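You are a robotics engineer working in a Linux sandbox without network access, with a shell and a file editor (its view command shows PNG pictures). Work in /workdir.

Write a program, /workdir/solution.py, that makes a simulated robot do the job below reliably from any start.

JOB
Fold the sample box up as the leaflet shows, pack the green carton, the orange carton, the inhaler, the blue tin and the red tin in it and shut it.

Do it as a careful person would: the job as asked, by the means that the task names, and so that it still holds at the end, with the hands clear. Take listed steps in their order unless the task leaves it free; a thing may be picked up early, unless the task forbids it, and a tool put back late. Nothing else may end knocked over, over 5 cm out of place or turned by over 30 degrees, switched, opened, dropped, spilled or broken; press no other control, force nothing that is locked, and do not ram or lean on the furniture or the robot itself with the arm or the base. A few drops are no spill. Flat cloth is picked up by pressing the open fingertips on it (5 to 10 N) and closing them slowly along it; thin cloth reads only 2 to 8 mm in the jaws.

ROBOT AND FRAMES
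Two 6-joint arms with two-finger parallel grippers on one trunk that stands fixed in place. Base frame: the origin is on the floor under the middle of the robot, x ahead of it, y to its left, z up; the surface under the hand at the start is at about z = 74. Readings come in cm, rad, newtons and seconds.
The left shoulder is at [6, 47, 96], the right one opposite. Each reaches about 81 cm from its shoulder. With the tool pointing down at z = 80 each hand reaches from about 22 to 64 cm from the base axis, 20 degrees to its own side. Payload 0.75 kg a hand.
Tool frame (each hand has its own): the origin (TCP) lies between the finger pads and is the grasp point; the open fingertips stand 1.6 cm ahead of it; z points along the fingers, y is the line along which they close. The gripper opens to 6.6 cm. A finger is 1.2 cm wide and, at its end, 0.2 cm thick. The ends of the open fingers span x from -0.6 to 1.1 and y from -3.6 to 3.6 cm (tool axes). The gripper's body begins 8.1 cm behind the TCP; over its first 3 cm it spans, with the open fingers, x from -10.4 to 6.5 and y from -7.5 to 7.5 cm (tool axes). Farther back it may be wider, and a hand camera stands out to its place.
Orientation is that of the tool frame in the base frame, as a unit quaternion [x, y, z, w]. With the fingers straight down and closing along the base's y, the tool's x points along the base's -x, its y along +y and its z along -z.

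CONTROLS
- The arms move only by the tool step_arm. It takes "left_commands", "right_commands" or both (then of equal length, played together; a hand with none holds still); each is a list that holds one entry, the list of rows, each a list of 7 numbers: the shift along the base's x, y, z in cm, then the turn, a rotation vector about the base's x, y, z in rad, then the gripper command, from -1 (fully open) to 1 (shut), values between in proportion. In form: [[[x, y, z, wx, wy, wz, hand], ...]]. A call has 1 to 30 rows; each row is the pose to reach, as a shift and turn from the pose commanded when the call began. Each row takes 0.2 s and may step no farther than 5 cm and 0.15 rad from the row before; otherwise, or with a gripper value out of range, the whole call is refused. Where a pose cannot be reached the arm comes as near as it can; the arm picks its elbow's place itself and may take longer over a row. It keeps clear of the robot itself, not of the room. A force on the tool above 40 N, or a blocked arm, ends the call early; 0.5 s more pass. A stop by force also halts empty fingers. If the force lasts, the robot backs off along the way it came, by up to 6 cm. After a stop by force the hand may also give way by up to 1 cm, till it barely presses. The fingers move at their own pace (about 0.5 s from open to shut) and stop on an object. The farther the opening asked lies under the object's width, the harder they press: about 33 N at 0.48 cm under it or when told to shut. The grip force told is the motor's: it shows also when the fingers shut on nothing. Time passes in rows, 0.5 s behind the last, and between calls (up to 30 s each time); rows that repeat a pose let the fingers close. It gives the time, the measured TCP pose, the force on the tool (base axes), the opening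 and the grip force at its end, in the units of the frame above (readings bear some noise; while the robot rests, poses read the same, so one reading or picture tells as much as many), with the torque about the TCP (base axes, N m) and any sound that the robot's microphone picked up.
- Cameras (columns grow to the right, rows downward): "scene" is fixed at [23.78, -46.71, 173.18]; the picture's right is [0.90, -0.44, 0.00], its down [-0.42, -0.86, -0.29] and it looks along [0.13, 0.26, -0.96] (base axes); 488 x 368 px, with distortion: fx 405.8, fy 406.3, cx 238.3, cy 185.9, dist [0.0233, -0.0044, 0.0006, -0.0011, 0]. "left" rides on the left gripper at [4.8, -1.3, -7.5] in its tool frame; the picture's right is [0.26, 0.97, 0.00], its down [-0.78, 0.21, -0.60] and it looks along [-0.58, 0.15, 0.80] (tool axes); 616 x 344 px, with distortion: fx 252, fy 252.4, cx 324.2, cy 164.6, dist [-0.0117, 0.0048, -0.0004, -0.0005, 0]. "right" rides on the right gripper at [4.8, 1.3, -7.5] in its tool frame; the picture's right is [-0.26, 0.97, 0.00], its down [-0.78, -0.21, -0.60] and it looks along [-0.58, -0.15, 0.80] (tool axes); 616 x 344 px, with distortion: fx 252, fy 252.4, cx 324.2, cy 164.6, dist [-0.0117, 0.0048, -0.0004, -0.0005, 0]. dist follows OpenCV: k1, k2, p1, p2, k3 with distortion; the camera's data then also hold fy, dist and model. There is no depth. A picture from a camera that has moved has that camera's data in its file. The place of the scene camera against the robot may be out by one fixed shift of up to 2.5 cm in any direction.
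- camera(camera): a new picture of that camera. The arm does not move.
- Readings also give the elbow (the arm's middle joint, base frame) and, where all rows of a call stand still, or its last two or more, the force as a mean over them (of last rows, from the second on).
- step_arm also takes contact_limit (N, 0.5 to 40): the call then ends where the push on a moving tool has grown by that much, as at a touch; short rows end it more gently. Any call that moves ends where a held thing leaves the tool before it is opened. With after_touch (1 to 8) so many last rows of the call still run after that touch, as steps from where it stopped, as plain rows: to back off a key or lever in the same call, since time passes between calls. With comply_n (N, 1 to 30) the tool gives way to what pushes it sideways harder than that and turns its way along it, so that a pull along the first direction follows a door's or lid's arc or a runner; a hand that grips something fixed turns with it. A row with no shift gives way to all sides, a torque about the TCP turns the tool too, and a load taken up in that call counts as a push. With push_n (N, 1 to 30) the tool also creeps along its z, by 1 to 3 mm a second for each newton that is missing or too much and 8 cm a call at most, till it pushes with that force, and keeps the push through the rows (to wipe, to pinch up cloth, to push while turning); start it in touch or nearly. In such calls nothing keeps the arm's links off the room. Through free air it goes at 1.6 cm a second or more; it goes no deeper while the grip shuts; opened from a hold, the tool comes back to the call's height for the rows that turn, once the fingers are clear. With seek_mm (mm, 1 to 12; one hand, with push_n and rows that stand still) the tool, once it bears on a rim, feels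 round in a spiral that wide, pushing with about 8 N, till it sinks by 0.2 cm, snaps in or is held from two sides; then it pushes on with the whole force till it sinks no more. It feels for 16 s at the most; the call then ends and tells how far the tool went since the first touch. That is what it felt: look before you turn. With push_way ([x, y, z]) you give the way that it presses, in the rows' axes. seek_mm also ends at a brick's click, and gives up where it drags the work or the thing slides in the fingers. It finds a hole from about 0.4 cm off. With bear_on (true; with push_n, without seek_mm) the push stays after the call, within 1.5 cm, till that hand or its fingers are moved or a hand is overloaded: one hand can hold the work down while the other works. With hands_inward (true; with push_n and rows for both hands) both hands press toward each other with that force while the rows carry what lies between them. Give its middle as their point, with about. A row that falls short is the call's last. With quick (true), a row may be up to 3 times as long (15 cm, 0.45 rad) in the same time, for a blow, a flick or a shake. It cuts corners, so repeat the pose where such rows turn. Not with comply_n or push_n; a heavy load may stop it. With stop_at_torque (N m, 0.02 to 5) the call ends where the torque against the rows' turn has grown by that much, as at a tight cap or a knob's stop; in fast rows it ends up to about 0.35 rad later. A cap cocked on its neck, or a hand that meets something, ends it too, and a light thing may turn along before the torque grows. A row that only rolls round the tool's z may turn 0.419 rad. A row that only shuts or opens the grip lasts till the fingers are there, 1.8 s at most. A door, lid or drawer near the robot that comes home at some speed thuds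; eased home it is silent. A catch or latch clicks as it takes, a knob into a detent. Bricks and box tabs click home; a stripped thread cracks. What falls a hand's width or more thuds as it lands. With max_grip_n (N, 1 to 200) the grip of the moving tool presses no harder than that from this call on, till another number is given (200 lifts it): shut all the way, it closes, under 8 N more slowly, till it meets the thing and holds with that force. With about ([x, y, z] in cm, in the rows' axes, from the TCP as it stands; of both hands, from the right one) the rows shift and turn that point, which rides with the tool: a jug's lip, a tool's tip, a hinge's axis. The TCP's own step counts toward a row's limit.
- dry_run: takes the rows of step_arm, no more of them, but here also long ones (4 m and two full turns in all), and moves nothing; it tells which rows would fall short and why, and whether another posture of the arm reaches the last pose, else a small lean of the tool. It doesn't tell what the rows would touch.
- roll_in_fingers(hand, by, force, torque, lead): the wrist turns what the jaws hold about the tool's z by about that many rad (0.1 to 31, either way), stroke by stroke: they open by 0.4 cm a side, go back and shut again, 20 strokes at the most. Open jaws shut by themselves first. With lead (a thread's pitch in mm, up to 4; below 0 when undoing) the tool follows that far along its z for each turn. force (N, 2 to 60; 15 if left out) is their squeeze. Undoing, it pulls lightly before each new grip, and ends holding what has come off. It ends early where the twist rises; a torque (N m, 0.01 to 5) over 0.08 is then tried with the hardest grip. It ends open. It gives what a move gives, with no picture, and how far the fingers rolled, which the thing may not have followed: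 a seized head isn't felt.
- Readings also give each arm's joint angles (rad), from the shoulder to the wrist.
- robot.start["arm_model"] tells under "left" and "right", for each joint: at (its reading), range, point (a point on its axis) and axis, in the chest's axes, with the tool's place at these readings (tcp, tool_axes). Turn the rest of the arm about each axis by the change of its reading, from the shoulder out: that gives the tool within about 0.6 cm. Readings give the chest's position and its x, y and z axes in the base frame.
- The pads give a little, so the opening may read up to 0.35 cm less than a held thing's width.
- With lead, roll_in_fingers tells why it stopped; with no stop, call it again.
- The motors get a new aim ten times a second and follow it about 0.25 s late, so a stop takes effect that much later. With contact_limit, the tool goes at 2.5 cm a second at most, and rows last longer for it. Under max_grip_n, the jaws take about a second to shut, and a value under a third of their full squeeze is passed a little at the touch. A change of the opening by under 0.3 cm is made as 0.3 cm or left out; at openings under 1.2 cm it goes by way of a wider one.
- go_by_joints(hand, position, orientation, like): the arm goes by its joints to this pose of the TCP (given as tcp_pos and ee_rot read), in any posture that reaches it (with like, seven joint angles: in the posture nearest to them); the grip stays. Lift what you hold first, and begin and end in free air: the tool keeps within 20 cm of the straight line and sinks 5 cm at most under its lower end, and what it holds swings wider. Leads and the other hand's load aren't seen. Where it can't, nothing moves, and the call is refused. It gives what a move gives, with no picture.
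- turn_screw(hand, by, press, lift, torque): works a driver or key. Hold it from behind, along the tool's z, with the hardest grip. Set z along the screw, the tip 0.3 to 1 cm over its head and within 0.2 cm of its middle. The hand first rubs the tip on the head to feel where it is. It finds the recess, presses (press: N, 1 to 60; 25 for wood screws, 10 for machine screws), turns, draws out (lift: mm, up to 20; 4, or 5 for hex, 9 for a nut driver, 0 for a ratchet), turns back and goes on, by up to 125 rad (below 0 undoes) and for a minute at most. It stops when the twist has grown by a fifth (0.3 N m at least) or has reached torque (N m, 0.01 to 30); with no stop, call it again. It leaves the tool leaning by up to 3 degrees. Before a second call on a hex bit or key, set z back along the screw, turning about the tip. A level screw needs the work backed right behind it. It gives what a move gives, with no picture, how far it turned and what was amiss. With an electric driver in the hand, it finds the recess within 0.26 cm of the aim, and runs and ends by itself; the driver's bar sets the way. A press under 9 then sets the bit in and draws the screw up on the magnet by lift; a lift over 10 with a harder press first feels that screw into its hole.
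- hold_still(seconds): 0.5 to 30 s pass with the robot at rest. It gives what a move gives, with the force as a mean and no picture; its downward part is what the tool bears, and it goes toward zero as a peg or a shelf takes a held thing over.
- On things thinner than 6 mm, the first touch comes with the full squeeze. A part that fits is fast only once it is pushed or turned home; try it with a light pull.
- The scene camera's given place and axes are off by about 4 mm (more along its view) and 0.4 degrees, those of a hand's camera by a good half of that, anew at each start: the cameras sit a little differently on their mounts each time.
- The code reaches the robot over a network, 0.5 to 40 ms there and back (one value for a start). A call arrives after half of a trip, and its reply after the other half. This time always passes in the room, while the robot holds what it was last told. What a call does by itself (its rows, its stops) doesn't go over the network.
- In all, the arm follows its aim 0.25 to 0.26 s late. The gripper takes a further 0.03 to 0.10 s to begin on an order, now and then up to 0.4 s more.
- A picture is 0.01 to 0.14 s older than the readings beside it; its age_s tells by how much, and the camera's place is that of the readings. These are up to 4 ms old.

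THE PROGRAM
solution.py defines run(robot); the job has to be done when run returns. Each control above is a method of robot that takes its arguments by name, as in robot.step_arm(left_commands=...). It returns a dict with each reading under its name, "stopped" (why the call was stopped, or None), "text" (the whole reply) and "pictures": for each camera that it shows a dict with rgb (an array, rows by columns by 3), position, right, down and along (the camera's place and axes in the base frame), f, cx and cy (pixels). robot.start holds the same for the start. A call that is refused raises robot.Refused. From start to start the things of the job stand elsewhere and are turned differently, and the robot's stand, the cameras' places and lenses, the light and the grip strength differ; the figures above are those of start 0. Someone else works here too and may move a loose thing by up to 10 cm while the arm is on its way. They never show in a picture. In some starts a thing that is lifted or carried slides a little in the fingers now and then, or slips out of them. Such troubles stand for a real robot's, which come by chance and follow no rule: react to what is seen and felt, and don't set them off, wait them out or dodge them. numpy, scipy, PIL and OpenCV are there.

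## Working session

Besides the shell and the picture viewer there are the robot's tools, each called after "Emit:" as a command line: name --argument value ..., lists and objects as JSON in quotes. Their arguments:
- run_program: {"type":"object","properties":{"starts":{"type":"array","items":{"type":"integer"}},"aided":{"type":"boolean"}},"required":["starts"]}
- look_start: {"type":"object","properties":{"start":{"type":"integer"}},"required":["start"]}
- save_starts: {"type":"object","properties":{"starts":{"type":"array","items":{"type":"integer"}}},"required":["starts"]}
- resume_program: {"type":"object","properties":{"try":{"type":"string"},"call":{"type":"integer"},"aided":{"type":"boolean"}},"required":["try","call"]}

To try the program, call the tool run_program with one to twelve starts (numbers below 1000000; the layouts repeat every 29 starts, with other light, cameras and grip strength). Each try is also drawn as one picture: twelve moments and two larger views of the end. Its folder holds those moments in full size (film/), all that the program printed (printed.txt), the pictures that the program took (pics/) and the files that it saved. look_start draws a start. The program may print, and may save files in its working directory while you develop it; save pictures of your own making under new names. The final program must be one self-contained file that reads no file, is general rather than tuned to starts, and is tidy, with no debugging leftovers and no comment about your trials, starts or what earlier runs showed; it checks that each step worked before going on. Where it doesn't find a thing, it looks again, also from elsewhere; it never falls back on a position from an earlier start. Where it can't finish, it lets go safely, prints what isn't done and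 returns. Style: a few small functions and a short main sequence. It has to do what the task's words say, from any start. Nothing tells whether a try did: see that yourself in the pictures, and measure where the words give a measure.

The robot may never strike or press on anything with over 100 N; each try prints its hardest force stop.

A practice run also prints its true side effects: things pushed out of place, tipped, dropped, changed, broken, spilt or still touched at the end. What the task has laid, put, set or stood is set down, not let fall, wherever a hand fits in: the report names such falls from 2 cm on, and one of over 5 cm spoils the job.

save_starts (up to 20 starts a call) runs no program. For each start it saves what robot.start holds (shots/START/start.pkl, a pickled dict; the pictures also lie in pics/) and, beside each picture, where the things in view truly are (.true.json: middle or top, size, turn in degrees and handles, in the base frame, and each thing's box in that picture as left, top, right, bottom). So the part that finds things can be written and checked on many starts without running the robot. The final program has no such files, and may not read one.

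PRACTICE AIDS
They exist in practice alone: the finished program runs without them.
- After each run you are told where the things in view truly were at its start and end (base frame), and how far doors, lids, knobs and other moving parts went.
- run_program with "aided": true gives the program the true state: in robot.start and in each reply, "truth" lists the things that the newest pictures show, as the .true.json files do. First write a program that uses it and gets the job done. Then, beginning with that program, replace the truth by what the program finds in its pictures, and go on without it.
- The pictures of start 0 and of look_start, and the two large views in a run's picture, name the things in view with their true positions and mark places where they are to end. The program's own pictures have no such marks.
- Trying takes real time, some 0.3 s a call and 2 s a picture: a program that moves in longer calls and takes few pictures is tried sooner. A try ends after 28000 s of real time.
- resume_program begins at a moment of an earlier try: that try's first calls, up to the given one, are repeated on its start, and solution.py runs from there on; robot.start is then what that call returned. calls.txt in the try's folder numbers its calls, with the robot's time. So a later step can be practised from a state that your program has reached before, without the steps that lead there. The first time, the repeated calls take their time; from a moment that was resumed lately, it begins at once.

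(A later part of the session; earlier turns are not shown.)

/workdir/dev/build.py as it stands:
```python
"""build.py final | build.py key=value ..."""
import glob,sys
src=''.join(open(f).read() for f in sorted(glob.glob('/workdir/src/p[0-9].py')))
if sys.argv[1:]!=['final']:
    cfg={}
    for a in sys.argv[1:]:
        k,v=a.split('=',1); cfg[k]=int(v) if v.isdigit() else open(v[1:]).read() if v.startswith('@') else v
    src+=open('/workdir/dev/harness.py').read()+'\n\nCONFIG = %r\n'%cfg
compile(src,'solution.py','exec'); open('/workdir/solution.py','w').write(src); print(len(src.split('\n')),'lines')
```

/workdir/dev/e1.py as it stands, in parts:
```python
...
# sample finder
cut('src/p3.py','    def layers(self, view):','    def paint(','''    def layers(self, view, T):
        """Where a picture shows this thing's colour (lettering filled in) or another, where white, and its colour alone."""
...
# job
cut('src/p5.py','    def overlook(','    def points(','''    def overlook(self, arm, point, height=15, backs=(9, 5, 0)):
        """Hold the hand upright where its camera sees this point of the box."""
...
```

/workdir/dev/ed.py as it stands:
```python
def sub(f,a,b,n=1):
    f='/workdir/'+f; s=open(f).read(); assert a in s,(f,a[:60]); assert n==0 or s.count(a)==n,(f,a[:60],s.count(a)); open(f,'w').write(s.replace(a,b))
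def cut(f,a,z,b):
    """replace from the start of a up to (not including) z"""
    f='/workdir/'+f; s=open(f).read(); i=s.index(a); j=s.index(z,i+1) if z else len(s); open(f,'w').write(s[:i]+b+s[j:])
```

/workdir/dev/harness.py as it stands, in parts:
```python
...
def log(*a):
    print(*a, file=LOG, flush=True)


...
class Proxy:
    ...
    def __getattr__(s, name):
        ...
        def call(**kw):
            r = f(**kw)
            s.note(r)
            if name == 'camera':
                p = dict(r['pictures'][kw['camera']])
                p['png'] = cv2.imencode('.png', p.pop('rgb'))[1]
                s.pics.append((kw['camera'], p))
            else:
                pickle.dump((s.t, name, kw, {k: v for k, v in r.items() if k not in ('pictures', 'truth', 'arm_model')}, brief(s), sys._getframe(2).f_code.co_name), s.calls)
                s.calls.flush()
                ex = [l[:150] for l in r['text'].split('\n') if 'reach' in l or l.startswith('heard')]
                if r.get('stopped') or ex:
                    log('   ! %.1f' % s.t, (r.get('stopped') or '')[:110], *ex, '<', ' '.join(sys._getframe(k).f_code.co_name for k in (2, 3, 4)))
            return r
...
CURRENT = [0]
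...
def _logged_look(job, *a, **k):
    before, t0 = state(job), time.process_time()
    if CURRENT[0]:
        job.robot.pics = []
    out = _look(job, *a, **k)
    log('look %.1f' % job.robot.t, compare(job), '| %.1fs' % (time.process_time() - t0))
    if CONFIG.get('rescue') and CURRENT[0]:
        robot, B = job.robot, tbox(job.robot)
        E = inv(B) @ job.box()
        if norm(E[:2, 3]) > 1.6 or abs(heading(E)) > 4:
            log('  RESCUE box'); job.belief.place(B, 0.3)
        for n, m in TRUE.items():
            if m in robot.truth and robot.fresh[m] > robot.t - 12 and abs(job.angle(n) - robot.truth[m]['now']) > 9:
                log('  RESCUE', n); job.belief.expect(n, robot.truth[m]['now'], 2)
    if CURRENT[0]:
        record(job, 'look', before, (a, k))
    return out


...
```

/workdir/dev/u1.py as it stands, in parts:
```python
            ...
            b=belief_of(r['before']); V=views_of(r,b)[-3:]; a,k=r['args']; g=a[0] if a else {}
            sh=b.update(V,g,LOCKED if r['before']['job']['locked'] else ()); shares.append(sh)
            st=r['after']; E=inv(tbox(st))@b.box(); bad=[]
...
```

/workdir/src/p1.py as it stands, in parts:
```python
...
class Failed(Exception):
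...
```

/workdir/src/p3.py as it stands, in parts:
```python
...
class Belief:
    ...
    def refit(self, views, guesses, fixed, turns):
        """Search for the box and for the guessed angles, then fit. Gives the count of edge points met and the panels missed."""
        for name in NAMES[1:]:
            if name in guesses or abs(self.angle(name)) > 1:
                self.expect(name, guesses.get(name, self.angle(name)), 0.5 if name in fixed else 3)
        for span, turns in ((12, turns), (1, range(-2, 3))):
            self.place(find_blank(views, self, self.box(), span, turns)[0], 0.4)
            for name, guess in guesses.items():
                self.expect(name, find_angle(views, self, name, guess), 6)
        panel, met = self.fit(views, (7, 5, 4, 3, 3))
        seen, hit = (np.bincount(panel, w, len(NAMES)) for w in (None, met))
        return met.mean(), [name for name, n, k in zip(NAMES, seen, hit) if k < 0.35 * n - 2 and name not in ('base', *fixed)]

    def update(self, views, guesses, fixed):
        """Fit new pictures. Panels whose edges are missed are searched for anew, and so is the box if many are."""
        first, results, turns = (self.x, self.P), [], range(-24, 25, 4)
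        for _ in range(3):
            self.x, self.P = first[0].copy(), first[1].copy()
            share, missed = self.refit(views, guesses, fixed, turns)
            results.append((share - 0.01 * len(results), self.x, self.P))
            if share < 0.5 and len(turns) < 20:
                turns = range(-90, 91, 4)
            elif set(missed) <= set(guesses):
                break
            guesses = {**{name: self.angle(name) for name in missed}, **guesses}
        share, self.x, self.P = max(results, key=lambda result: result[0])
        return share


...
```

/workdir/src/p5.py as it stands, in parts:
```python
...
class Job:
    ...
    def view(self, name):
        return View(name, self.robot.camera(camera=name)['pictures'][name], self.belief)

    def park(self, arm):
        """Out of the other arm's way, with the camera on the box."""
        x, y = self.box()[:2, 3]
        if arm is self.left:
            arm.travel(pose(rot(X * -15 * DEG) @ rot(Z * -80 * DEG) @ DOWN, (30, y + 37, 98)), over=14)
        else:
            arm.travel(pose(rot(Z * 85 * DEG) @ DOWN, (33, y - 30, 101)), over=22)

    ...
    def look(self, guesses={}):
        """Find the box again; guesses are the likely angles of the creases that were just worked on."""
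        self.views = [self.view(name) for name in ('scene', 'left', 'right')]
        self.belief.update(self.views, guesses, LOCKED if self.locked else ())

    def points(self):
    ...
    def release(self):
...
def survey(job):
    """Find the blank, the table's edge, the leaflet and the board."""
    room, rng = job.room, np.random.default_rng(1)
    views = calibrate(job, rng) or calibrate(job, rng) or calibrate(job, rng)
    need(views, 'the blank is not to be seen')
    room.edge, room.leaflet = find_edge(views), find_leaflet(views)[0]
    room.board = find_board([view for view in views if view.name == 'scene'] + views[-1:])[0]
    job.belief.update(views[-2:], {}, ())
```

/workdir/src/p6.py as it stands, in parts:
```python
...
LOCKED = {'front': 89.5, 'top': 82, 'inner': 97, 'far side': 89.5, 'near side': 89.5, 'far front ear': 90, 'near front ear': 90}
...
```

```bash
cd /workdir/dev; python - <<'EOF'
from ed import *
sub('src/p5.py','''        self.views = [self.view(name) for name in ('scene', 'left', 'right')]
        self.belief.update(self.views, guesses, LOCKED if self.locked else ())
''','''        for least in (0.55, 0.5, 0.3):
            self.views = [self.view(name) for name in ('scene', 'left', 'right')]
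            if self.belief.update(self.views, guesses, LOCKED if self.locked else (), least):
                return
            self.release()
            self.park(self.left)
            self.park(self.right)
        raise Failed('the box cannot be made out')
''')
sub('src/p5.py','"""Find the box again; guesses are the likely angles of the creases that were just worked on."""','"""Find the box again, if need be from elsewhere; guesses are the likely angles of the creases just worked on."""')
sub('src/p5.py',"    job.belief.update(views[-2:], {}, ())\n","    job.belief.update(views[-2:], {}, (), 0.5)\n")
sub('src/p3.py',"def update(self, views, guesses, fixed):","def update(self, views, guesses, fixed, least):")
sub('src/p3.py','''"""Fit new pictures. Panels whose edges are missed are searched for anew, and so is the box if many are."""
        first, results, turns = (self.x, self.P), [], range(-24, 25, 4)
''','''"""Fit new pictures, searching anew for what is missed. Nothing is kept unless the `least` share of the edges is met."""
        results, turns = [(least, self.x, self.P)], range(-24, 25, 4)
''')
sub('src/p3.py',"self.x, self.P = first[0].copy(), first[1].copy()","self.x, self.P = results[0][1].copy(), results[0][2].copy()")
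sub('src/p3.py',"        share, self.x, self.P = max(results, key=lambda result: result[0])\n        return share\n","        self.share, self.x, self.P = max(results, key=lambda result: result[0])\n        return self.share > least\n")
sub('src/p3.py',"Gives the count of edge points met and the panels missed.","Gives the share of the edges met and the panels missed.")
sub('dev/u1.py',"sh=b.update(V,g,LOCKED if r['before']['job']['locked'] else ()); shares","b.update(V,g,LOCKED if r['before']['job']['locked'] else (),0); sh=b.share; shares")
sub('dev/harness.py',"'| %.1fs' % (time.process_time() - t0))","'| %.2f' % job.belief.share + ' again' * (len(job.robot.pics) > 3 and CURRENT[0] > 0))")
sub('dev/harness.py',"log('   ! %.1f' % s.t, (r.get('stopped') or '')[:110], *ex,","log('   ! %.1f' % s.t, re.sub(r'stopped in |; the commanded.*|\\(the readings.*| on the tool passed its limit', '', r.get('stopped') or '')[:110], *[e.replace('hand out of reach, approached as far as the arm can', 'reach') for e in ex],")
EOF
cd ..; python dev/build.py rescue=1 && python dev/mock2.py 5 x | tail -30 | cut -c1-200
```

```text
1803 lines
== s 0
leaflet (57.5 -28.7 4.4) board (43.7 19.4 -61.0) (37.1 -15.0 6.0)  edge 0 calib [0. 0. 0. 0. 0. 0.] [0. 0. 0. 0. 0. 0.]
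== fold the walls 0
> stroke side 1 len 4.9 from 0
CRASH Traceback (most recent call last):
  File "/workdir/solution.py", line 1789, in run
    step(job)
    ~~~~^^^^^
  File "/workdir/solution.py", line 1164, in fold_walls
    panel.fold(job, steps[2:])
    ~~~~~~~~~~^^^^^^^^^^^^^^^^
  File "/workdir/solution.py", line 1092, in fold
    job.attempts(9, f'the {self.name} does not stand', lambda: self.angle(job) >= self.goal, act, guesses)
    ~~~~~~~~~~~~^^^^^^^^^^^^^^^^^^^^^^^^^^^^^^^^^^^^^^^^^^^^^^^^^^^^^^^^^^^^^^^^^^^^^^^^^^^^^^^^^^^^^^^^^^
  File "/workdir/solution.py", line 889, in attempts
    act()
    ~~~^^
  File "/workdir/solution.py", line 1087, in act
    job.look(guesses(min(angle + 28, self.goal + 8)))
    ~~~~~~~~^^^^^^^^^^^^^^^^^^^^^^^^^^^^^^^^^^^^^^^^^
  File "/workdir/solution.py", line 1692, in _logged_look
    log('look %.1f' % job.robot.t, compare(job), '| %.2f' % job.belief.share + ' again' * (len(job.robot.pics) > 3 and CURRENT[0] > 0))
                                                            ^^^^^^^^^^^^^^^^
AttributeError: 'Belief' object has no attribute 'share'

cpu 1 mem 93
11 calls
```

```bash
cd /workdir; sed -i "s/% job.belief.share +/% getattr(job.belief, 'share', 0) +/" dev/harness.py; python dev/build.py rescue=1 && python dev/mock2.py 14 x | grep -v ^look | tail -70 | cut -c1-160
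```

```text
1803 lines
== s 0
leaflet (49.0 -35.2 7.5) board (44.8 15.7 -65.0) (27.2 -24.1 -9.0)  edge 0 calib [0. 0. 0. 0. 0. 0.] [0. 0. 0. 0. 0. 0.]
== fold the walls 0
> stroke side 1 len 4.9 from 0
CRASH Traceback (most recent call last):
    m, n = a.shape[-2:]
    ^^^^
ValueError: not enough values to unpack (expected 2, got 0)

During handling of the above exception, another exception occurred:

Traceback (most recent call last):
  File "/workdir/solution.py", line 1789, in run
    step(job)
    ~~~~^^^^^
  File "/workdir/solution.py", line 1164, in fold_walls
    panel.fold(job, steps[2:])
    ~~~~~~~~~~^^^^^^^^^^^^^^^^
  File "/workdir/solution.py", line 1092, in fold
    job.attempts(9, f'the {self.name} does not stand', lambda: self.angle(job) >= self.goal, act, guesses)
    ~~~~~~~~~~~~^^^^^^^^^^^^^^^^^^^^^^^^^^^^^^^^^^^^^^^^^^^^^^^^^^^^^^^^^^^^^^^^^^^^^^^^^^^^^^^^^^^^^^^^^^
  File "/workdir/solution.py", line 889, in attempts
    act()
    ~~~^^
  File "/workdir/solution.py", line 1087, in act
    job.look(guesses(min(angle + 28, self.goal + 8)))
    ~~~~~~~~^^^^^^^^^^^^^^^^^^^^^^^^^^^^^^^^^^^^^^^^^
  File "/workdir/solution.py", line 1695, in _logged_look
    E = inv(B) @ job.box()
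        ~~~^^^
numpy.linalg.LinAlgError: 0-dimensional array given. Array must be at least two-dimensional

cpu 1 mem 92
11 calls
```

```bash
cd /workdir; python dev/build.py x=1 && python dev/mock2.py 14 x | grep -v ^look | tail -70 | cut -c1-160; python dev/build.py rescue=1
```

```text
1803 lines
> stroke side -1 len 5.0 from 0
> stroke side -1 len 5.0 from 28
> stroke side -1 len 5.0 from 56
> stroke side -1 len 5.5 from 0
> stroke side -1 len 5.0 from 28
== lock the front wall 299
> carry (32.0 -12.0 0.0)
> bear_on 
> roll_over 
> squeeze_home 
== crease the lid 368
> stroke side 1 len 4.0 from 0
> stroke side 1 len 4.0 from 28
> stroke side 1 len 4.1 from 0
> stroke side 1 len 4.1 from 28
> bend_over side 1 len 4.1 from 56
> bend_over side 1 len 4.1 from 84
> carry (35.0 -7.5 10.0)
> stroke side -1 len 4.1 from 0
> stroke side -1 len 4.1 from 28
> bend_over side -1 len 4.1 from 56
> bend_over side -1 len 4.1 from 84
== raise the lid 560
> spread_ear 1
> carry (32.0 -13.5 5.0)
> spread_ear -1
> bear_on 
== pack the samples 652
> carry (32.0 -9.0 5.0)
  locate 666.0 green carton (54.6 20.3 -65.0) in box (25.1 27.2 -70.0)
  locate 672.5 green carton (54.6 20.3 -65.0) in box (25.1 27.2 -70.0)
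> take green carton (np.int64(10), np.int64(0), np.int64(0), np.int64(10), np.float64(1.4), np.float64(1.2), np.float64(0.3))
  opening 3.6 dz -0.39
  locate 693.9 green carton (36.6 -7.1 95.0) in box (4.7 1.5 90.0)
  locate 693.9 orange carton (48.6 17.5 -65.0) in box (18.9 25.0 -70.0)
  locate 699.6 orange carton (48.6 17.5 -65.0) in box (18.9 25.0 -70.0)
> take orange carton (np.int64(-10), np.int64(0), np.int64(0), np.int64(-10), np.float64(1.4), np.float64(2.0), np.float64(0.2))
  opening 3.2 dz -0.24
  locate 721.2 orange carton (32.1 -7.5 95.0) in box (0.2 1.5 90.0)
  locate 721.2 inhaler (42.6 14.2 -65.0) in box (12.6 22.2 -70.0)
  locate 723.7 inhaler (42.6 14.2 -65.0) in box (12.6 22.2 -70.0)
> take inhaler (np.int64(10), np.int64(0), np.int64(0), np.int64(10), np.float64(1.4), np.float64(2.0), np.float64(3.1))
  opening 2.4 dz 0.89
  locate 749.0 inhaler (27.3 -8.1 95.0) in box (-4.6 1.3 90.0)
  locate 749.0 blue tin (34.7 15.1 -65.0) in box (4.8 23.8 -70.0)
  locate 754.9 blue tin (34.7 15.1 -65.0) in box (4.8 23.8 -70.0)
> take blue tin (np.int64(-30), np.int64(0), np.int64(0), np.int64(-30), np.float64(1.0), np.float64(2.0), np.float64(1.2))
  opening 3.8 dz 0.07
  locate 776.9 blue tin (34.9 -12.8 95.0) in box (2.6 -4.0 90.0)
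  locate 776.9 red tin (37.9 8.4 -65.0) in box (7.4 16.8 -70.0)
  locate 783.4 red tin (37.9 8.4 -65.0) in box (7.4 16.8 -70.0)
> take red tin (np.int64(20), np.int64(180), np.int64(0), np.int64(20), np.float64(1.2), np.float64(2.0), np.float64(0.1))
  opening 3.4 dz -0.18
  locate 805.0 red tin (30.0 -13.5 95.0) in box (-2.4 -4.3 90.0)
  locate 805.0 green carton (36.6 -7.1 95.0) in box (4.7 1.5 90.0)
  locate 805.0 orange carton (32.1 -7.5 95.0) in box (0.2 1.5 90.0)
  locate 805.0 inhaler (27.3 -8.1 95.0) in box (-4.6 1.3 90.0)
  locate 805.0 blue tin (34.9 -12.8 95.0) in box (2.6 -4.0 90.0)
  locate 805.0 red tin (30.0 -13.5 95.0) in box (-2.4 -4.3 90.0)
  locate 805.0 green carton (36.6 -7.1 95.0) in box (4.7 1.5 90.0)
  locate 805.0 orange carton (32.1 -7.5 95.0) in box (0.2 1.5 90.0)
  locate 805.0 inhaler (27.3 -8.1 95.0) in box (-4.6 1.3 90.0)
  locate 805.0 blue tin (34.9 -12.8 95.0) in box (2.6 -4.0 90.0)
  locate 805.0 red tin (30.0 -13.5 95.0) in box (-2.4 -4.3 90.0)
== shut the lid 805
> lower_lid 
> tuck_flap 
DONE 866
cpu 8 mem 120
552 calls
1803 lines
```

Emit:
run_program --starts '[0,3,5,11,14,18,21,25]' --aided true

```text
start 0: the program ran to its end; ended at 1242 s after 873 calls; force stops 3, the hardest at 40 N; side effects: none; picture: runs/080_start0/film.png
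truly, at the start (base frame, cm): sample box middle [42.4, -26.6, 74.1], turned -174.0 degrees; green carton middle [42.2, 1.0, 75.8], turned -164.0 degrees; sample box inside top [42.4, -26.8, 74.3], turned -174.0 degrees; orange carton middle [40.4, 7.4, 75.8], turned -164.0 degrees; inhaler middle [38.0, 13.8, 75.8], turned -164.0 degrees; blue tin middle [40.1, 21.5, 75.8], turned -164.0 degrees; red tin middle [33.0, 19.4, 75.8], turned -164.0 degrees; sample board middle [39.2, 11.4, 74.4], turned -164.0 degrees; sample box front wall middle [41.4, -17.1, 74.1], turned to -0.0 degrees (shut 90.0, open 0.0); sample box right front ear middle [29.8, -18.2, 74.1], turned to -0.0 degrees (shut 90.0, open 0.0); sample box wall top middle [41.1, -14.3, 74.1], turned to -0.0 degrees (shut 90.0, open 0.0); sample box inner wall middle [40.8, -11.6, 74.1], turned to 0.0 degrees (shut 90.0, open 0.0); sample box right side middle [30.8, -27.9, 74.1], turned to 0.0 degrees (shut 90.0, open 0.0); sample box left front ear middle [52.9, -15.7, 74.1], turned to -0.0 degrees (shut 90.0, open 0.0); sample box back wall middle [43.4, -36.2, 74.1], turned to -0.0 degrees (shut 90.0, open 0.0); sample box right back ear middle [31.9, -37.4, 74.1], turned to 0.0 degrees (shut 90.0, open 0.0)
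truly, at the end (base frame, cm): sample box middle [30.4, -11.3, 74.1], turned 178.0 degrees; green carton middle [42.2, 1.1, 75.8], turned -164.0 degrees; sample box inside top [30.4, -11.5, 74.3], turned 178.0 degrees; inhaler middle [38.1, 13.9, 75.8], turned -164.0 degrees; blue tin middle [40.1, 21.6, 75.8], turned -164.0 degrees; red tin middle [33.0, 19.5, 75.8], turned -164.0 degrees; sample box left lid wing middle [38.7, -23.4, 84.3], turned to 90.2 degrees (shut 90.0, open 0.0); sample box lid flap middle [29.9, -25.9, 91.2], turned to 57.6 degrees (shut 90.0, open 0.0); sample box wall top middle [30.7, -4.5, 79.1], turned to 81.3 degrees (shut 90.0, open 0.0); sample box lid middle [29.9, -24.7, 83.4], turned to 30.9 degrees (shut 90.0, open 0.0); sample box right lid wing middle [21.3, -22.8, 84.3], turned to 89.9 degrees (shut 90.0, open 0.0); sample box right side middle [21.2, -11.0, 76.6], turned to 88.8 degrees (shut 90.0, open 0.0); sample box right back ear middle [23.7, -18.0, 76.7], turned to 87.3 degrees (shut 90.0, open 0.0); sample box inner wall middle [30.7, -4.8, 76.7], turned to 97.8 degrees (shut 90.0, open 0.0); sample box right front ear middle [24.4, -4.2, 76.7], turned to 89.6 degrees (shut 90.0, open 0.0); sample box front wall middle [30.7, -4.1, 76.6], turned to 89.5 degrees (shut 90.0, open 0.0)
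truly, parts that move: sample box front wall turns from 90 (shut) to 0 (open) degrees: -0 at the start, -0.9 to 95.4 on the way, 89.5 at the end; sample box right front ear turns from 90 (shut) to 0 (open) degrees: -0 at the start, -21.9 to 127.9 on the way, 89.6 at the end; sample box wall top turns from 90 (shut) to 0 (open) degrees: -0 at the start, -0 to 147.2 on the way, 81.3 at the end; sample box inner wall turns from 90 (shut) to 0 (open) degrees: 0 at the start, 0 to 109.1 on the way, 97.8 at the end; sample box right side turns from 90 (shut) to 0 (open) degrees: 0 at the start, 0 to 143.8 on the way, 88.8 at the end; sample box left front ear turns from 90 (shut) to 0 (open) degrees: -0 at the start, -27.9 to 114.8 on the way, 89.6 at the end; sample box back wall turns from 90 (shut) to 0 (open) degrees: -0 at the start, -4.5 to 87.6 on the way, 37.8 at the end; sample box right back ear turns from 90 (shut) to 0 (open) degrees: 0 at the start, -21.9 to 157.5 on the way, 87.3 at the end

start 3: the program ran to its end; ended at 653 s after 432 calls; force stops 2, the hardest at 41 N; side effects: none; picture: runs/080_start3/film.png
truly, at the start (base frame, cm): sample box middle [34.4, -15.5, 74.1], turned -159.0 degrees; green carton middle [39.2, 18.5, 75.8], turned 87.0 degrees; sample box inside top [34.5, -15.7, 74.3], turned -159.0 degrees; orange carton middle [45.8, 18.2, 75.8], turned 87.0 degrees; inhaler middle [52.7, 18.3, 75.8], turned 87.0 degrees; blue tin middle [59.2, 13.8, 75.8], turned 87.0 degrees; red tin middle [59.6, 21.2, 75.8], turned 87.0 degrees; sample box front wall middle [31.0, -6.5, 74.1], turned to -0.0 degrees (shut 90.0, open 0.0); sample box wall top middle [30.0, -3.9, 74.1], turned to -0.0 degrees (shut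 90.0, open 0.0); sample box inner wall middle [29.1, -1.4, 74.1], turned to 0.0 degrees (shut 90.0, open 0.0); sample box right side middle [23.5, -19.6, 74.1], turned to 0.0 degrees (shut 90.0, open 0.0); sample box left side middle [45.3, -11.4, 74.1], turned to 0.0 degrees (shut 90.0, open 0.0); sample box right front ear middle [20.1, -10.5, 74.1], turned to -0.0 degrees (shut 90.0, open 0.0); sample box left front ear middle [41.8, -2.3, 74.1], turned to -0.0 degrees (shut 90.0, open 0.0); sample box back wall middle [37.8, -24.6, 74.1], turned to -0.0 degrees (shut 90.0, open 0.0); sample box right back ear middle [26.9, -28.6, 74.1], turned to 0.0 degrees (shut 90.0, open 0.0)
truly, at the end (base frame, cm): sample box middle [39.3, -35.0, 74.2], turned -168.0 degrees; green carton middle [39.2, 18.5, 75.8], turned 87.0 degrees; sample box inside top [39.3, -35.2, 74.3], turned -168.0 degrees; orange carton middle [45.8, 18.2, 75.8], turned 87.0 degrees; inhaler middle [52.7, 18.3, 75.8], turned 87.0 degrees; blue tin middle [59.2, 13.8, 75.8], turned 87.0 degrees; red tin middle [59.6, 21.2, 75.8], turned 87.0 degrees; sample box right front ear middle [30.9, -28.8, 77.1], turned to 71.9 degrees (shut 90.0, open 0.0); sample box right side middle [29.8, -37.0, 76.6], turned to 78.0 degrees (shut 90.0, open 0.0); sample box front wall middle [37.3, -25.6, 74.2], turned to -0.0 degrees (shut 90.0, open 0.0); sample box wall top middle [36.7, -22.9, 74.3], turned to 19.9 degrees (shut 90.0, open 0.0); sample box inner wall middle [36.2, -20.4, 75.2], turned to 1.0 degrees (shut 90.0, open 0.0); sample box right back ear middle [33.9, -44.1, 77.1], turned to 68.7 degrees (shut 90.0, open 0.0); sample box left front ear middle [44.5, -25.6, 77.1], turned to 62.9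 degrees (shut 90.0, open 0.0); sample box left side middle [48.7, -33.0, 76.6], turned to 79.1 degrees (shut 90.0, open 0.0); sample box back wall middle [41.2, -44.4, 74.2], turned to -0.1 degrees (shut 90.0, open 0.0)
truly, parts that move: sample box front wall turns from 90 (shut) to 0 (open) degrees: -0 at the start, -2.4 to 3.4 on the way, -0 at the end; sample box wall top turns from 90 (shut) to 0 (open) degrees: -0 at the start, -0 to 135.7 on the way, 19.9 at the end; sample box inner wall turns from 90 (shut) to 0 (open) degrees: 0 at the start, -0.1 to 15.2 on the way, 1 at the end; sample box right side turns from 90 (shut) to 0 (open) degrees: 0 at the start, 0 to 146.2 on the way, 78 at the end; sample box left side turns from 90 (shut) to 0 (open) degrees: 0 at the start, 0 to 153.3 on the way, 79.1 at the end; sample box right front ear turns from 90 (shut) to 0 (open) degrees: -0 at the start, -25.4 to 128.6 on the way, 71.9 at the end; sample box left front ear turns from 90 (shut) to 0 (open) degrees: -0 at the start, -50.3 to 112.7 on the way, 62.9 at the end; sample box back wall turns from 90 (shut) to 0 (open) degrees: -0 at the start, -1.9 to 3.2 on the way, -0.1 at the end

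start 5: the program ran to its end; ended at 1001 s after 693 calls; force stops 2, the hardest at 42 N; side effects: none; picture: runs/080_start5/film.png
truly, at the start (base frame, cm): sample box middle [37.1, -15.0, 74.1], turned -174.0 degrees; green carton middle [53.1, 24.6, 75.8], turned -61.0 degrees; sample box inside top [37.1, -15.2, 74.3], turned -174.0 degrees; orange carton middle [47.3, 21.4, 75.8], turned -61.0 degrees; inhaler middle [41.5, 17.7, 75.8], turned -61.0 degrees; blue tin middle [33.6, 18.1, 75.8], turned -61.0 degrees; red tin middle [37.1, 11.6, 75.8], turned -61.0 degrees; sample box front wall middle [36.0, -5.5, 74.1], turned to -0.0 degrees (shut 90.0, open 0.0); sample box wall top middle [35.7, -2.7, 74.1], turned to -0.0 degrees (shut 90.0, open 0.0); sample box inner wall middle [35.4, 0.0, 74.1], turned to 0.0 degrees (shut 90.0, open 0.0); sample box right front ear middle [24.5, -6.6, 74.1], turned to -0.0 degrees (shut 90.0, open 0.0); sample box right side middle [25.5, -16.3, 74.1], turned to 0.0 degrees (shut 90.0, open 0.0); sample box left front ear middle [47.5, -4.1, 74.1], turned to -0.0 degrees (shut 90.0, open 0.0); sample box left side middle [48.6, -13.8, 74.1], turned to 0.0 degrees (shut 90.0, open 0.0); sample box back wall middle [38.2, -24.6, 74.1], turned to -0.0 degrees (shut 90.0, open 0.0); sample box right back ear middle [26.6, -25.8, 74.1], turned to 0.0 degrees (shut 90.0, open 0.0)
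truly, at the end (base frame, cm): sample box middle [30.2, -11.2, 74.1], turned 179.0 degrees; green carton middle [53.1, 24.6, 75.8], turned -61.0 degrees; sample box inside top [30.2, -11.4, 74.3], turned 179.0 degrees; orange carton middle [47.3, 21.4, 75.8], turned -61.0 degrees; inhaler middle [41.5, 17.7, 75.8], turned -61.0 degrees; blue tin middle [33.6, 18.1, 75.8], turned -61.0 degrees; red tin middle [37.1, 11.6, 75.8], turned -61.0 degrees; sample box lid flap middle [30.0, -25.8, 91.4], turned to 56.8 degrees (shut 90.0, open 0.0); sample box lid middle [30.0, -24.6, 83.5], turned to 28.4 degrees (shut 90.0, open 0.0); sample box left lid wing middle [38.7, -23.0, 84.5], turned to 90.2 degrees (shut 90.0, open 0.0); sample box right lid wing middle [21.4, -22.8, 84.5], turned to 91.6 degrees (shut 90.0, open 0.0); sample board middle [43.6, 19.4, 74.4], turned -61.0 degrees; sample box back wall middle [30.1, -20.3, 75.7], turned to 40.3 degrees (shut 90.0, open 0.0); sample box left back ear middle [36.5, -18.4, 76.6], turned to 85.0 degrees (shut 90.0, open 0.0); sample box right back ear middle [23.6, -18.1, 76.6], turned to 88.2 degrees (shut 90.0, open 0.0); sample box wall top middle [30.2, -4.4, 79.1], turned to 86.2 degrees (shut 90.0, open 0.0)
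truly, parts that move: sample box front wall turns from 90 (shut) to 0 (open) degrees: -0 at the start, -0.2 to 93.8 on the way, 89.4 at the end; sample box wall top turns from 90 (shut) to 0 (open) degrees: -0 at the start, -0.1 to 142.1 on the way, 86.2 at the end; sample box inner wall turns from 90 (shut) to 0 (open) degrees: 0 at the start, -0.4 to 108.8 on the way, 92.9 at the end; sample box right front ear turns from 90 (shut) to 0 (open) degrees: -0 at the start, -20.1 to 129 on the way, 89.6 at the end; sample box right side turns from 90 (shut) to 0 (open) degrees: 0 at the start, 0 to 144.2 on the way, 89 at the end; sample box left front ear turns from 90 (shut) to 0 (open) degrees: -0 at the start, -12.7 to 112.3 on the way, 89.6 at the end; sample box left side turns from 90 (shut) to 0 (open) degrees: 0 at the start, 0 to 140 on the way, 89 at the end; sample box back wall turns from 90 (shut) to 0 (open) degrees: -0 at the start, -6.2 to 86.8 on the way, 40.3 at the end

start 11: the program ran to its end; ended at 1121 s after 796 calls; force stops 3, the hardest at 40 N; side effects: none; picture: runs/080_start11/film.png
truly, at the start (base frame, cm): sample box middle [34.5, -22.2, 74.1], turned 173.0 degrees; green carton middle [36.8, 26.6, 75.8], turned 10.0 degrees; sample box inside top [34.5, -22.4, 74.3], turned 173.0 degrees; orange carton middle [37.9, 20.1, 75.8], turned 10.0 degrees; inhaler middle [39.5, 13.5, 75.8], turned 10.0 degrees; blue tin middle [36.6, 6.1, 75.8], turned 10.0 degrees; red tin middle [43.9, 7.3, 75.8], turned 10.0 degrees; sample box front wall middle [35.7, -12.7, 74.1], turned to -0.0 degrees (shut 90.0, open 0.0); sample box wall top middle [36.0, -9.9, 74.1], turned to -0.0 degrees (shut 90.0, open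 0.0); sample board middle [38.6, 16.0, 74.4], turned 10.0 degrees; sample box inner wall middle [36.3, -7.2, 74.1], turned to 0.0 degrees (shut 90.0, open 0.0); sample box left front ear middle [47.2, -14.0, 74.1], turned to -0.0 degrees (shut 90.0, open 0.0); sample box left side middle [46.0, -23.6, 74.1], turned to 0.0 degrees (shut 90.0, open 0.0); sample box right front ear middle [24.2, -11.1, 74.1], turned to -0.0 degrees (shut 90.0, open 0.0); sample box right side middle [23.0, -20.8, 74.1], turned to 0.0 degrees (shut 90.0, open 0.0); sample box back wall middle [33.3, -31.8, 74.1], turned to -0.0 degrees (shut 90.0, open 0.0)
truly, at the end (base frame, cm): sample box middle [31.0, -11.4, 74.1], turned -180.0 degrees; green carton middle [36.8, 26.6, 75.8], turned 10.0 degrees; sample box inside top [31.0, -11.5, 74.3], turned -180.0 degrees; orange carton middle [37.9, 20.1, 75.8], turned 10.0 degrees; inhaler middle [39.5, 13.5, 75.8], turned 10.0 degrees; blue tin middle [36.6, 6.1, 75.8], turned 10.0 degrees; red tin middle [43.9, 7.3, 75.8], turned 10.0 degrees; sample box lid flap middle [31.1, -26.6, 91.0], turned to 54.3 degrees (shut 90.0, open 0.0); sample box lid middle [31.1, -25.1, 83.1], turned to 31.5 degrees (shut 90.0, open 0.0); sample box left lid wing middle [39.8, -23.4, 84.1], turned to 89.3 degrees (shut 90.0, open 0.0); sample board middle [38.6, 16.0, 74.4], turned 10.0 degrees; sample box right lid wing middle [22.6, -23.6, 84.1], turned to 96.4 degrees (shut 90.0, open 0.0); sample box back wall middle [31.1, -20.5, 75.6], turned to 35.6 degrees (shut 90.0, open 0.0); sample box left back ear middle [37.5, -18.3, 76.6], turned to 85.1 degrees (shut 90.0, open 0.0); sample box right back ear middle [24.6, -18.4, 76.7], turned to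 85.6 degrees (shut 90.0, open 0.0); sample box wall top middle [30.9, -4.5, 79.1], turned to 82.3 degrees (shut 90.0, open 0.0)
truly, parts that move: sample box front wall turns from 90 (shut) to 0 (open) degrees: -0 at the start, -7 to 94.1 on the way, 89.5 at the end; sample box wall top turns from 90 (shut) to 0 (open) degrees: -0 at the start, -0 to 152.4 on the way, 82.3 at the end; sample box inner wall turns from 90 (shut) to 0 (open) degrees: 0 at the start, -0.1 to 108.6 on the way, 96.8 at the end; sample box left front ear turns from 90 (shut) to 0 (open) degrees: -0 at the start, -21.7 to 119.2 on the way, 89.6 at the end; sample box left side turns from 90 (shut) to 0 (open) degrees: 0 at the start, 0 to 143 on the way, 88.9 at the end; sample box right front ear turns from 90 (shut) to 0 (open) degrees: -0 at the start, -17.8 to 126.3 on the way, 89.6 at the end; sample box right side turns from 90 (shut) to 0 (open) degrees: 0 at the start, 0 to 142 on the way, 88.8 at the end; sample box back wall turns from 90 (shut) to 0 (open) degrees: -0 at the start, -7.2 to 86.9 on the way, 35.6 at the end

start 14: the program ran to its end; ended at 879 s after 635 calls; force stops 4, the hardest at 47 N; side effects: none; picture: runs/080_start14/film.png
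truly, at the start (base frame, cm): sample box middle [27.2, -24.1, 74.1], turned 171.0 degrees; green carton middle [54.6, 20.3, 75.8], turned -65.0 degrees; sample box inside top [27.2, -24.2, 74.3], turned 171.0 degrees; orange carton middle [48.6, 17.6, 75.8], turned -65.0 degrees; inhaler middle [42.6, 14.4, 75.8], turned -65.0 degrees; blue tin middle [34.7, 15.3, 75.8], turned -65.0 degrees; red tin middle [37.8, 8.6, 75.8], turned -65.0 degrees; sample box inner wall middle [29.7, -9.1, 74.1], turned to 0.0 degrees (shut 90.0, open 0.0); sample box wall top middle [29.2, -11.8, 74.1], turned to -0.0 degrees (shut 90.0, open 0.0); sample box front wall middle [28.8, -14.6, 74.1], turned to -0.0 degrees (shut 90.0, open 0.0); sample box left front ear middle [40.3, -16.3, 74.1], turned to -0.0 degrees (shut 90.0, open 0.0); sample board middle [44.8, 15.8, 74.4], turned -65.0 degrees; sample box left side middle [38.7, -25.9, 74.1], turned to 0.0 degrees (shut 90.0, open 0.0); sample box leaflet middle [58.8, -31.2, 87.3], turned -81.0 degrees; sample box back wall middle [25.7, -33.6, 74.1], turned to -0.0 degrees (shut 90.0, open 0.0); sample box left back ear middle [37.2, -35.4, 74.1], turned to 0.0 degrees (shut 90.0, open 0.0)
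truly, at the end (base frame, cm): sample box middle [34.5, -13.0, 74.1], turned 172.0 degrees; green carton middle [54.6, 20.3, 75.8], turned -65.0 degrees; sample box inside top [34.4, -13.2, 74.3], turned 172.0 degrees; orange carton middle [48.6, 17.6, 75.8], turned -65.0 degrees; inhaler middle [42.6, 14.4, 75.8], turned -65.0 degrees; blue tin middle [34.7, 15.3, 75.8], turned -65.0 degrees; red tin middle [37.8, 8.6, 75.8], turned -65.0 degrees; sample box inner wall middle [35.7, -4.7, 79.9], turned to 81.4 degrees (shut 90.0, open 0.0); sample box wall top middle [35.9, -2.8, 78.4], turned to 14.0 degrees (shut 90.0, open 0.0); sample box front wall middle [35.7, -4.4, 76.1], turned to 52.7 degrees (shut 90.0, open 0.0); sample box right back ear middle [26.0, -20.0, 77.1], turned to 60.7 degrees (shut 90.0, open 0.0); sample box left front ear middle [42.2, -6.7, 77.1], turned to 79.8 degrees (shut 90.0, open 0.0); sample box right front ear middle [28.7, -4.6, 77.2], turned to 77.5 degrees (shut 90.0, open 0.0); sample box left back ear middle [40.3, -21.8, 77.0], turned to 68.0 degrees (shut 90.0, open 0.0); sample box back wall middle [33.1, -22.5, 74.2], turned to 0.1 degrees (shut 90.0, open 0.0); sample box right side middle [24.8, -11.6, 76.6], turned to 76.6 degrees (shut 90.0, open 0.0)
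truly, parts that move: sample box inner wall turns from 90 (shut) to 0 (open) degrees: 0 at the start, -0.1 to 147.9 on the way, 81.4 at the end; sample box wall top turns from 90 (shut) to 0 (open) degrees: -0 at the start, -0 to 58.5 on the way, 14 at the end; sample box front wall turns from 90 (shut) to 0 (open) degrees: -0 at the start, -2.5 to 95 on the way, 52.7 at the end; sample box left front ear turns from 90 (shut) to 0 (open) degrees: -0 at the start, -15.7 to 119.2 on the way, 79.8 at the end; sample box left side turns from 90 (shut) to 0 (open) degrees: 0 at the start, 0 to 141.9 on the way, 79.8 at the end; sample box back wall turns from 90 (shut) to 0 (open) degrees: -0 at the start, -1.9 to 4.6 on the way, 0.1 at the end; sample box left back ear turns from 90 (shut) to 0 (open) degrees: 0 at the start, -15.6 to 124.7 on the way, 68 at the end; sample box left lid wing turns from 90 (shut) to 0 (open) degrees: 0 at the start, 0 to 0.7 on the way, 0.6 at the end

start 18: the program ran to its end; ended at 357 s after 248 calls; force stops 0; side effects: none; picture: runs/080_start18/film.png
truly, at the start (base frame, cm): sample box middle [38.0, -9.3, 74.1], turned 150.0 degrees; green carton middle [44.4, 20.4, 75.8], turned -134.0 degrees; sample box inside top [37.9, -9.4, 74.3], turned 150.0 degrees; orange carton middle [39.7, 25.0, 75.8], turned -134.0 degrees; inhaler middle [34.5, 29.4, 75.8], turned -134.0 degrees; blue tin middle [32.5, 37.1, 75.8], turned -134.0 degrees; red tin middle [27.3, 31.8, 75.8], turned -134.0 degrees; sample board middle [36.7, 27.9, 74.4], turned -134.0 degrees; sample box right side middle [27.9, -3.5, 74.1], turned to 0.0 degrees (shut 90.0, open 0.0); sample box right front ear middle [32.7, 4.9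, 74.1], turned to -0.0 degrees (shut 90.0, open 0.0); sample box front wall middle [42.8, -0.9, 74.1], turned to -0.0 degrees (shut 90.0, open 0.0); sample box wall top middle [44.1, 1.5, 74.1], turned to -0.0 degrees (shut 90.0, open 0.0); sample box inner wall middle [45.5, 3.9, 74.1], turned to 0.0 degrees (shut 90.0, open 0.0); sample box right back ear middle [23.2, -11.9, 74.1], turned to 0.0 degrees (shut 90.0, open 0.0); sample box back wall middle [33.3, -17.6, 74.1], turned to -0.0 degrees (shut 90.0, open 0.0); sample box left side middle [48.1, -15.0, 74.1], turned to 0.0 degrees (shut 90.0, open 0.0)
truly, at the end (base frame, cm): sample box middle [37.9, -21.6, 74.1], turned 163.0 degrees; green carton middle [44.4, 20.4, 75.8], turned -134.0 degrees; sample box inside top [37.8, -21.8, 74.3], turned 163.0 degrees; orange carton middle [39.7, 25.0, 75.8], turned -134.0 degrees; inhaler middle [34.5, 29.4, 75.8], turned -134.0 degrees; blue tin middle [32.5, 37.1, 75.8], turned -134.0 degrees; red tin middle [27.3, 31.8, 75.8], turned -134.0 degrees; sample box right back ear middle [23.9, -27.3, 74.2], turned to 0.7 degrees (shut 90.0, open 0.0); sample box back wall middle [35.0, -30.8, 74.1], turned to 0.0 degrees (shut 90.0, open 0.0); sample box right side middle [26.8, -18.1, 74.2], turned to 0.1 degrees (shut 90.0, open 0.0); sample box right lid wing middle [22.1, -36.6, 74.2], turned to 0.4 degrees (shut 90.0, open 0.0); sample box lid middle [32.3, -39.5, 74.1], turned to -0.0 degrees (shut 90.0, open 0.0); sample box left back ear middle [44.3, -33.7, 76.5], turned to -3.0 degrees (shut 90.0, open 0.0); sample box left side middle [47.0, -24.5, 76.6], turned to 79.8 degrees (shut 90.0, open 0.0); sample box right front ear middle [29.7, -8.8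, 74.2], turned to 0.4 degrees (shut 90.0, open 0.0); sample box front wall middle [40.7, -12.4, 74.2], turned to 0.0 degrees (shut 90.0, open 0.0)
truly, parts that move: sample box right side turns from 90 (shut) to 0 (open) degrees: 0 at the start, 0 to 0.6 on the way, 0.1 at the end; sample box right front ear turns from 90 (shut) to 0 (open) degrees: -0 at the start, -0 to 0.4 on the way, 0.4 at the end; sample box front wall turns from 90 (shut) to 0 (open) degrees: -0 at the start, -0 to 0.4 on the way, 0 at the end; sample box wall top turns from 90 (shut) to 0 (open) degrees: -0 at the start, -0 to -0 on the way, -0 at the end; sample box inner wall turns from 90 (shut) to 0 (open) degrees: 0 at the start, 0 to 0 on the way, -0 at the end; sample box right back ear turns from 90 (shut) to 0 (open) degrees: 0 at the start, 0 to 0.8 on the way, 0.7 at the end; sample box back wall turns from 90 (shut) to 0 (open) degrees: -0 at the start, -0.2 to 0.1 on the way, 0 at the end; sample box left side turns from 90 (shut) to 0 (open) degrees: 0 at the start, 0 to 142.3 on the way, 79.8 at the end

start 21: the program ran to its end; ended at 692 s after 459 calls; force stops 1, the hardest at 40 N; side effects: none; picture: runs/080_start21/film.png
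truly, at the start (base frame, cm): sample box middle [36.7, -21.5, 74.1], turned 178.0 degrees; green carton middle [64.5, 11.3, 75.8], turned -127.0 degrees; sample box inside top [36.7, -21.7, 74.3], turned 178.0 degrees; orange carton middle [59.2, 15.2, 75.8], turned -127.0 degrees; inhaler middle [53.5, 18.9, 75.8], turned -127.0 degrees; blue tin middle [50.5, 26.3, 75.8], turned -127.0 degrees; red tin middle [46.1, 20.3, 75.8], turned -127.0 degrees; sample box front wall middle [37.0, -11.9, 74.1], turned to -0.0 degrees (shut 90.0, open 0.0); sample box wall top middle [37.1, -9.1, 74.1], turned to -0.0 degrees (shut 90.0, open 0.0); sample box inner wall middle [37.2, -6.3, 74.1], turned to -0.0 degrees (shut 90.0, open 0.0); sample box right front ear middle [25.4, -11.4, 74.1], turned to -0.0 degrees (shut 90.0, open 0.0); sample box right side middle [25.1, -21.1, 74.1], turned to -0.0 degrees (shut 90.0, open 0.0); sample box left front ear middle [48.6, -12.1, 74.1], turned to -0.0 degrees (shut 90.0, open 0.0); sample box left side middle [48.4, -21.8, 74.1], turned to 0.0 degrees (shut 90.0, open 0.0); sample box back wall middle [36.5, -31.1, 74.1], turned to -0.0 degrees (shut 90.0, open 0.0); sample box right back ear middle [24.9, -30.7, 74.1], turned to 0.0 degrees (shut 90.0, open 0.0)
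truly, at the end (base frame, cm): sample box middle [40.9, -32.3, 74.2], turned -165.0 degrees; green carton middle [64.5, 11.3, 75.8], turned -127.0 degrees; sample box inside top [40.9, -32.5, 74.3], turned -165.0 degrees; orange carton middle [59.2, 15.2, 75.8], turned -127.0 degrees; inhaler middle [53.5, 18.9, 75.8], turned -127.0 degrees; blue tin middle [50.5, 26.3, 75.8], turned -127.0 degrees; red tin middle [46.1, 20.3, 75.8], turned -127.0 degrees; sample box right front ear middle [32.1, -26.6, 77.2], turned to 70.8 degrees (shut 90.0, open 0.0); sample box right side middle [31.4, -34.8, 76.5], turned to 75.7 degrees (shut 90.0, open 0.0); sample box front wall middle [38.4, -23.0, 74.2], turned to -0.1 degrees (shut 90.0, open 0.0); sample box inner wall middle [37.1, -17.9, 75.3], turned to -0.2 degrees (shut 90.0, open 0.0); sample box wall top middle [37.7, -20.3, 74.3], turned to 22.4 degrees (shut 90.0, open 0.0); sample box left front ear middle [45.6, -22.8, 77.1], turned to 65.0 degrees (shut 90.0, open 0.0); sample box right back ear middle [35.8, -41.8, 77.2], turned to 66.2 degrees (shut 90.0, open 0.0); sample box left side middle [50.2, -29.9, 76.6], turned to 79.2 degrees (shut 90.0, open 0.0); sample box back wall middle [43.3, -41.6, 74.2], turned to -0.1 degrees (shut 90.0, open 0.0)
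truly, parts that move: sample box front wall turns from 90 (shut) to 0 (open) degrees: -0 at the start, -8.6 to 2.3 on the way, -0.1 at the end; sample box wall top turns from 90 (shut) to 0 (open) degrees: -0 at the start, -0 to 150.9 on the way, 22.4 at the end; sample box inner wall turns from 90 (shut) to 0 (open) degrees: -0 at the start, -1.4 to 12.9 on the way, -0.2 at the end; sample box right front ear turns from 90 (shut) to 0 (open) degrees: -0 at the start, -13.9 to 125.5 on the way, 70.8 at the end; sample box right side turns from 90 (shut) to 0 (open) degrees: -0 at the start, -0.1 to 140.2 on the way, 75.7 at the end; sample box left front ear turns from 90 (shut) to 0 (open) degrees: -0 at the start, -24.6 to 117.1 on the way, 65 at the end; sample box left side turns from 90 (shut) to 0 (open) degrees: 0 at the start, 0 to 145.1 on the way, 79.2 at the end; sample box back wall turns from 90 (shut) to 0 (open) degrees: -0 at the start, -5.2 to 2.2 on the way, -0.1 at the end

start 25: the program ran to its end; ended at 1104 s after 764 calls; force stops 2, the hardest at 40 N; side effects: none; picture: runs/080_start25/film.png
truly, at the start (base frame, cm): sample box middle [38.7, -10.5, 74.1], turned -158.0 degrees; green carton middle [65.2, 16.2, 75.8], turned -91.0 degrees; sample box inside top [38.8, -10.7, 74.3], turned -158.0 degrees; orange carton middle [58.6, 16.4, 75.8], turned -91.0 degrees; inhaler middle [51.8, 16.1, 75.8], turned -91.0 degrees; blue tin middle [45.1, 20.3, 75.8], turned -91.0 degrees; red tin middle [44.9, 12.9, 75.8], turned -91.0 degrees; sample box right side middle [28.0, -14.9, 74.1], turned to 0.0 degrees (shut 90.0, open 0.0); sample board middle [54.4, 16.5, 74.4], turned -91.0 degrees; sample box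 front wall middle [35.2, -1.6, 74.1], turned to -0.0 degrees (shut 90.0, open 0.0); sample box right front ear middle [24.3, -5.8, 74.1], turned to -0.0 degrees (shut 90.0, open 0.0); sample box wall top middle [34.1, 1.0, 74.1], turned to -0.0 degrees (shut 90.0, open 0.0); sample box back wall middle [42.3, -19.5, 74.1], turned to -0.0 degrees (shut 90.0, open 0.0); sample box right back ear middle [31.6, -23.7, 74.1], turned to 0.0 degrees (shut 90.0, open 0.0); sample box inner wall middle [33.1, 3.5, 74.1], turned to 0.0 degrees (shut 90.0, open 0.0); sample box left side middle [49.5, -6.2, 74.1], turned to 0.0 degrees (shut 90.0, open 0.0)
truly, at the end (base frame, cm): sample box middle [30.9, -10.9, 74.1], turned -180.0 degrees; green carton middle [65.2, 16.2, 75.8], turned -91.0 degrees; sample box inside top [30.9, -11.1, 74.3], turned -180.0 degrees; orange carton middle [58.6, 16.4, 75.8], turned -91.0 degrees; inhaler middle [51.8, 16.1, 75.8], turned -91.0 degrees; blue tin middle [45.1, 20.3, 75.8], turned -91.0 degrees; red tin middle [44.9, 12.9, 75.8], turned -91.0 degrees; sample box left lid wing middle [39.7, -22.7, 84.4], turned to 89.9 degrees (shut 90.0, open 0.0); sample box lid flap middle [31.0, -25.6, 91.2], turned to 59.2 degrees (shut 90.0, open 0.0); sample box right lid wing middle [22.3, -22.8, 84.4], turned to 90.4 degrees (shut 90.0, open 0.0); sample box wall top middle [30.9, -4.1, 79.1], turned to 82.9 degrees (shut 90.0, open 0.0); sample box lid middle [31.0, -24.3, 83.5], turned to 29.0 degrees (shut 90.0, open 0.0); sample box right side middle [21.7, -11.0, 76.6], turned to 88.8 degrees (shut 90.0, open 0.0); sample box right back ear middle [24.5, -17.9, 76.7], turned to 87.5 degrees (shut 90.0, open 0.0); sample box right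 front ear middle [24.6, -4.1, 76.7], turned to 89.6 degrees (shut 90.0, open 0.0); sample box inner wall middle [30.9, -4.5, 76.7], turned to 96.2 degrees (shut 90.0, open 0.0)
truly, parts that move: sample box right side turns from 90 (shut) to 0 (open) degrees: 0 at the start, 0 to 146.4 on the way, 88.8 at the end; sample box front wall turns from 90 (shut) to 0 (open) degrees: -0 at the start, -0.9 to 95.1 on the way, 89.5 at the end; sample box right front ear turns from 90 (shut) to 0 (open) degrees: -0 at the start, -25.8 to 125.2 on the way, 89.6 at the end; sample box wall top turns from 90 (shut) to 0 (open) degrees: -0 at the start, -0 to 144.4 on the way, 82.9 at the end; sample box back wall turns from 90 (shut) to 0 (open) degrees: -0 at the start, -5.1 to 87.6 on the way, 39.4 at the end; sample box right back ear turns from 90 (shut) to 0 (open) degrees: 0 at the start, -25.7 to 157.4 on the way, 87.5 at the end; sample box inner wall turns from 90 (shut) to 0 (open) degrees: 0 at the start, 0 to 108.9 on the way, 96.2 at the end; sample box left side turns from 90 (shut) to 0 (open) degrees: 0 at the start, 0 to 146.3 on the way, 89.5 at the end
```

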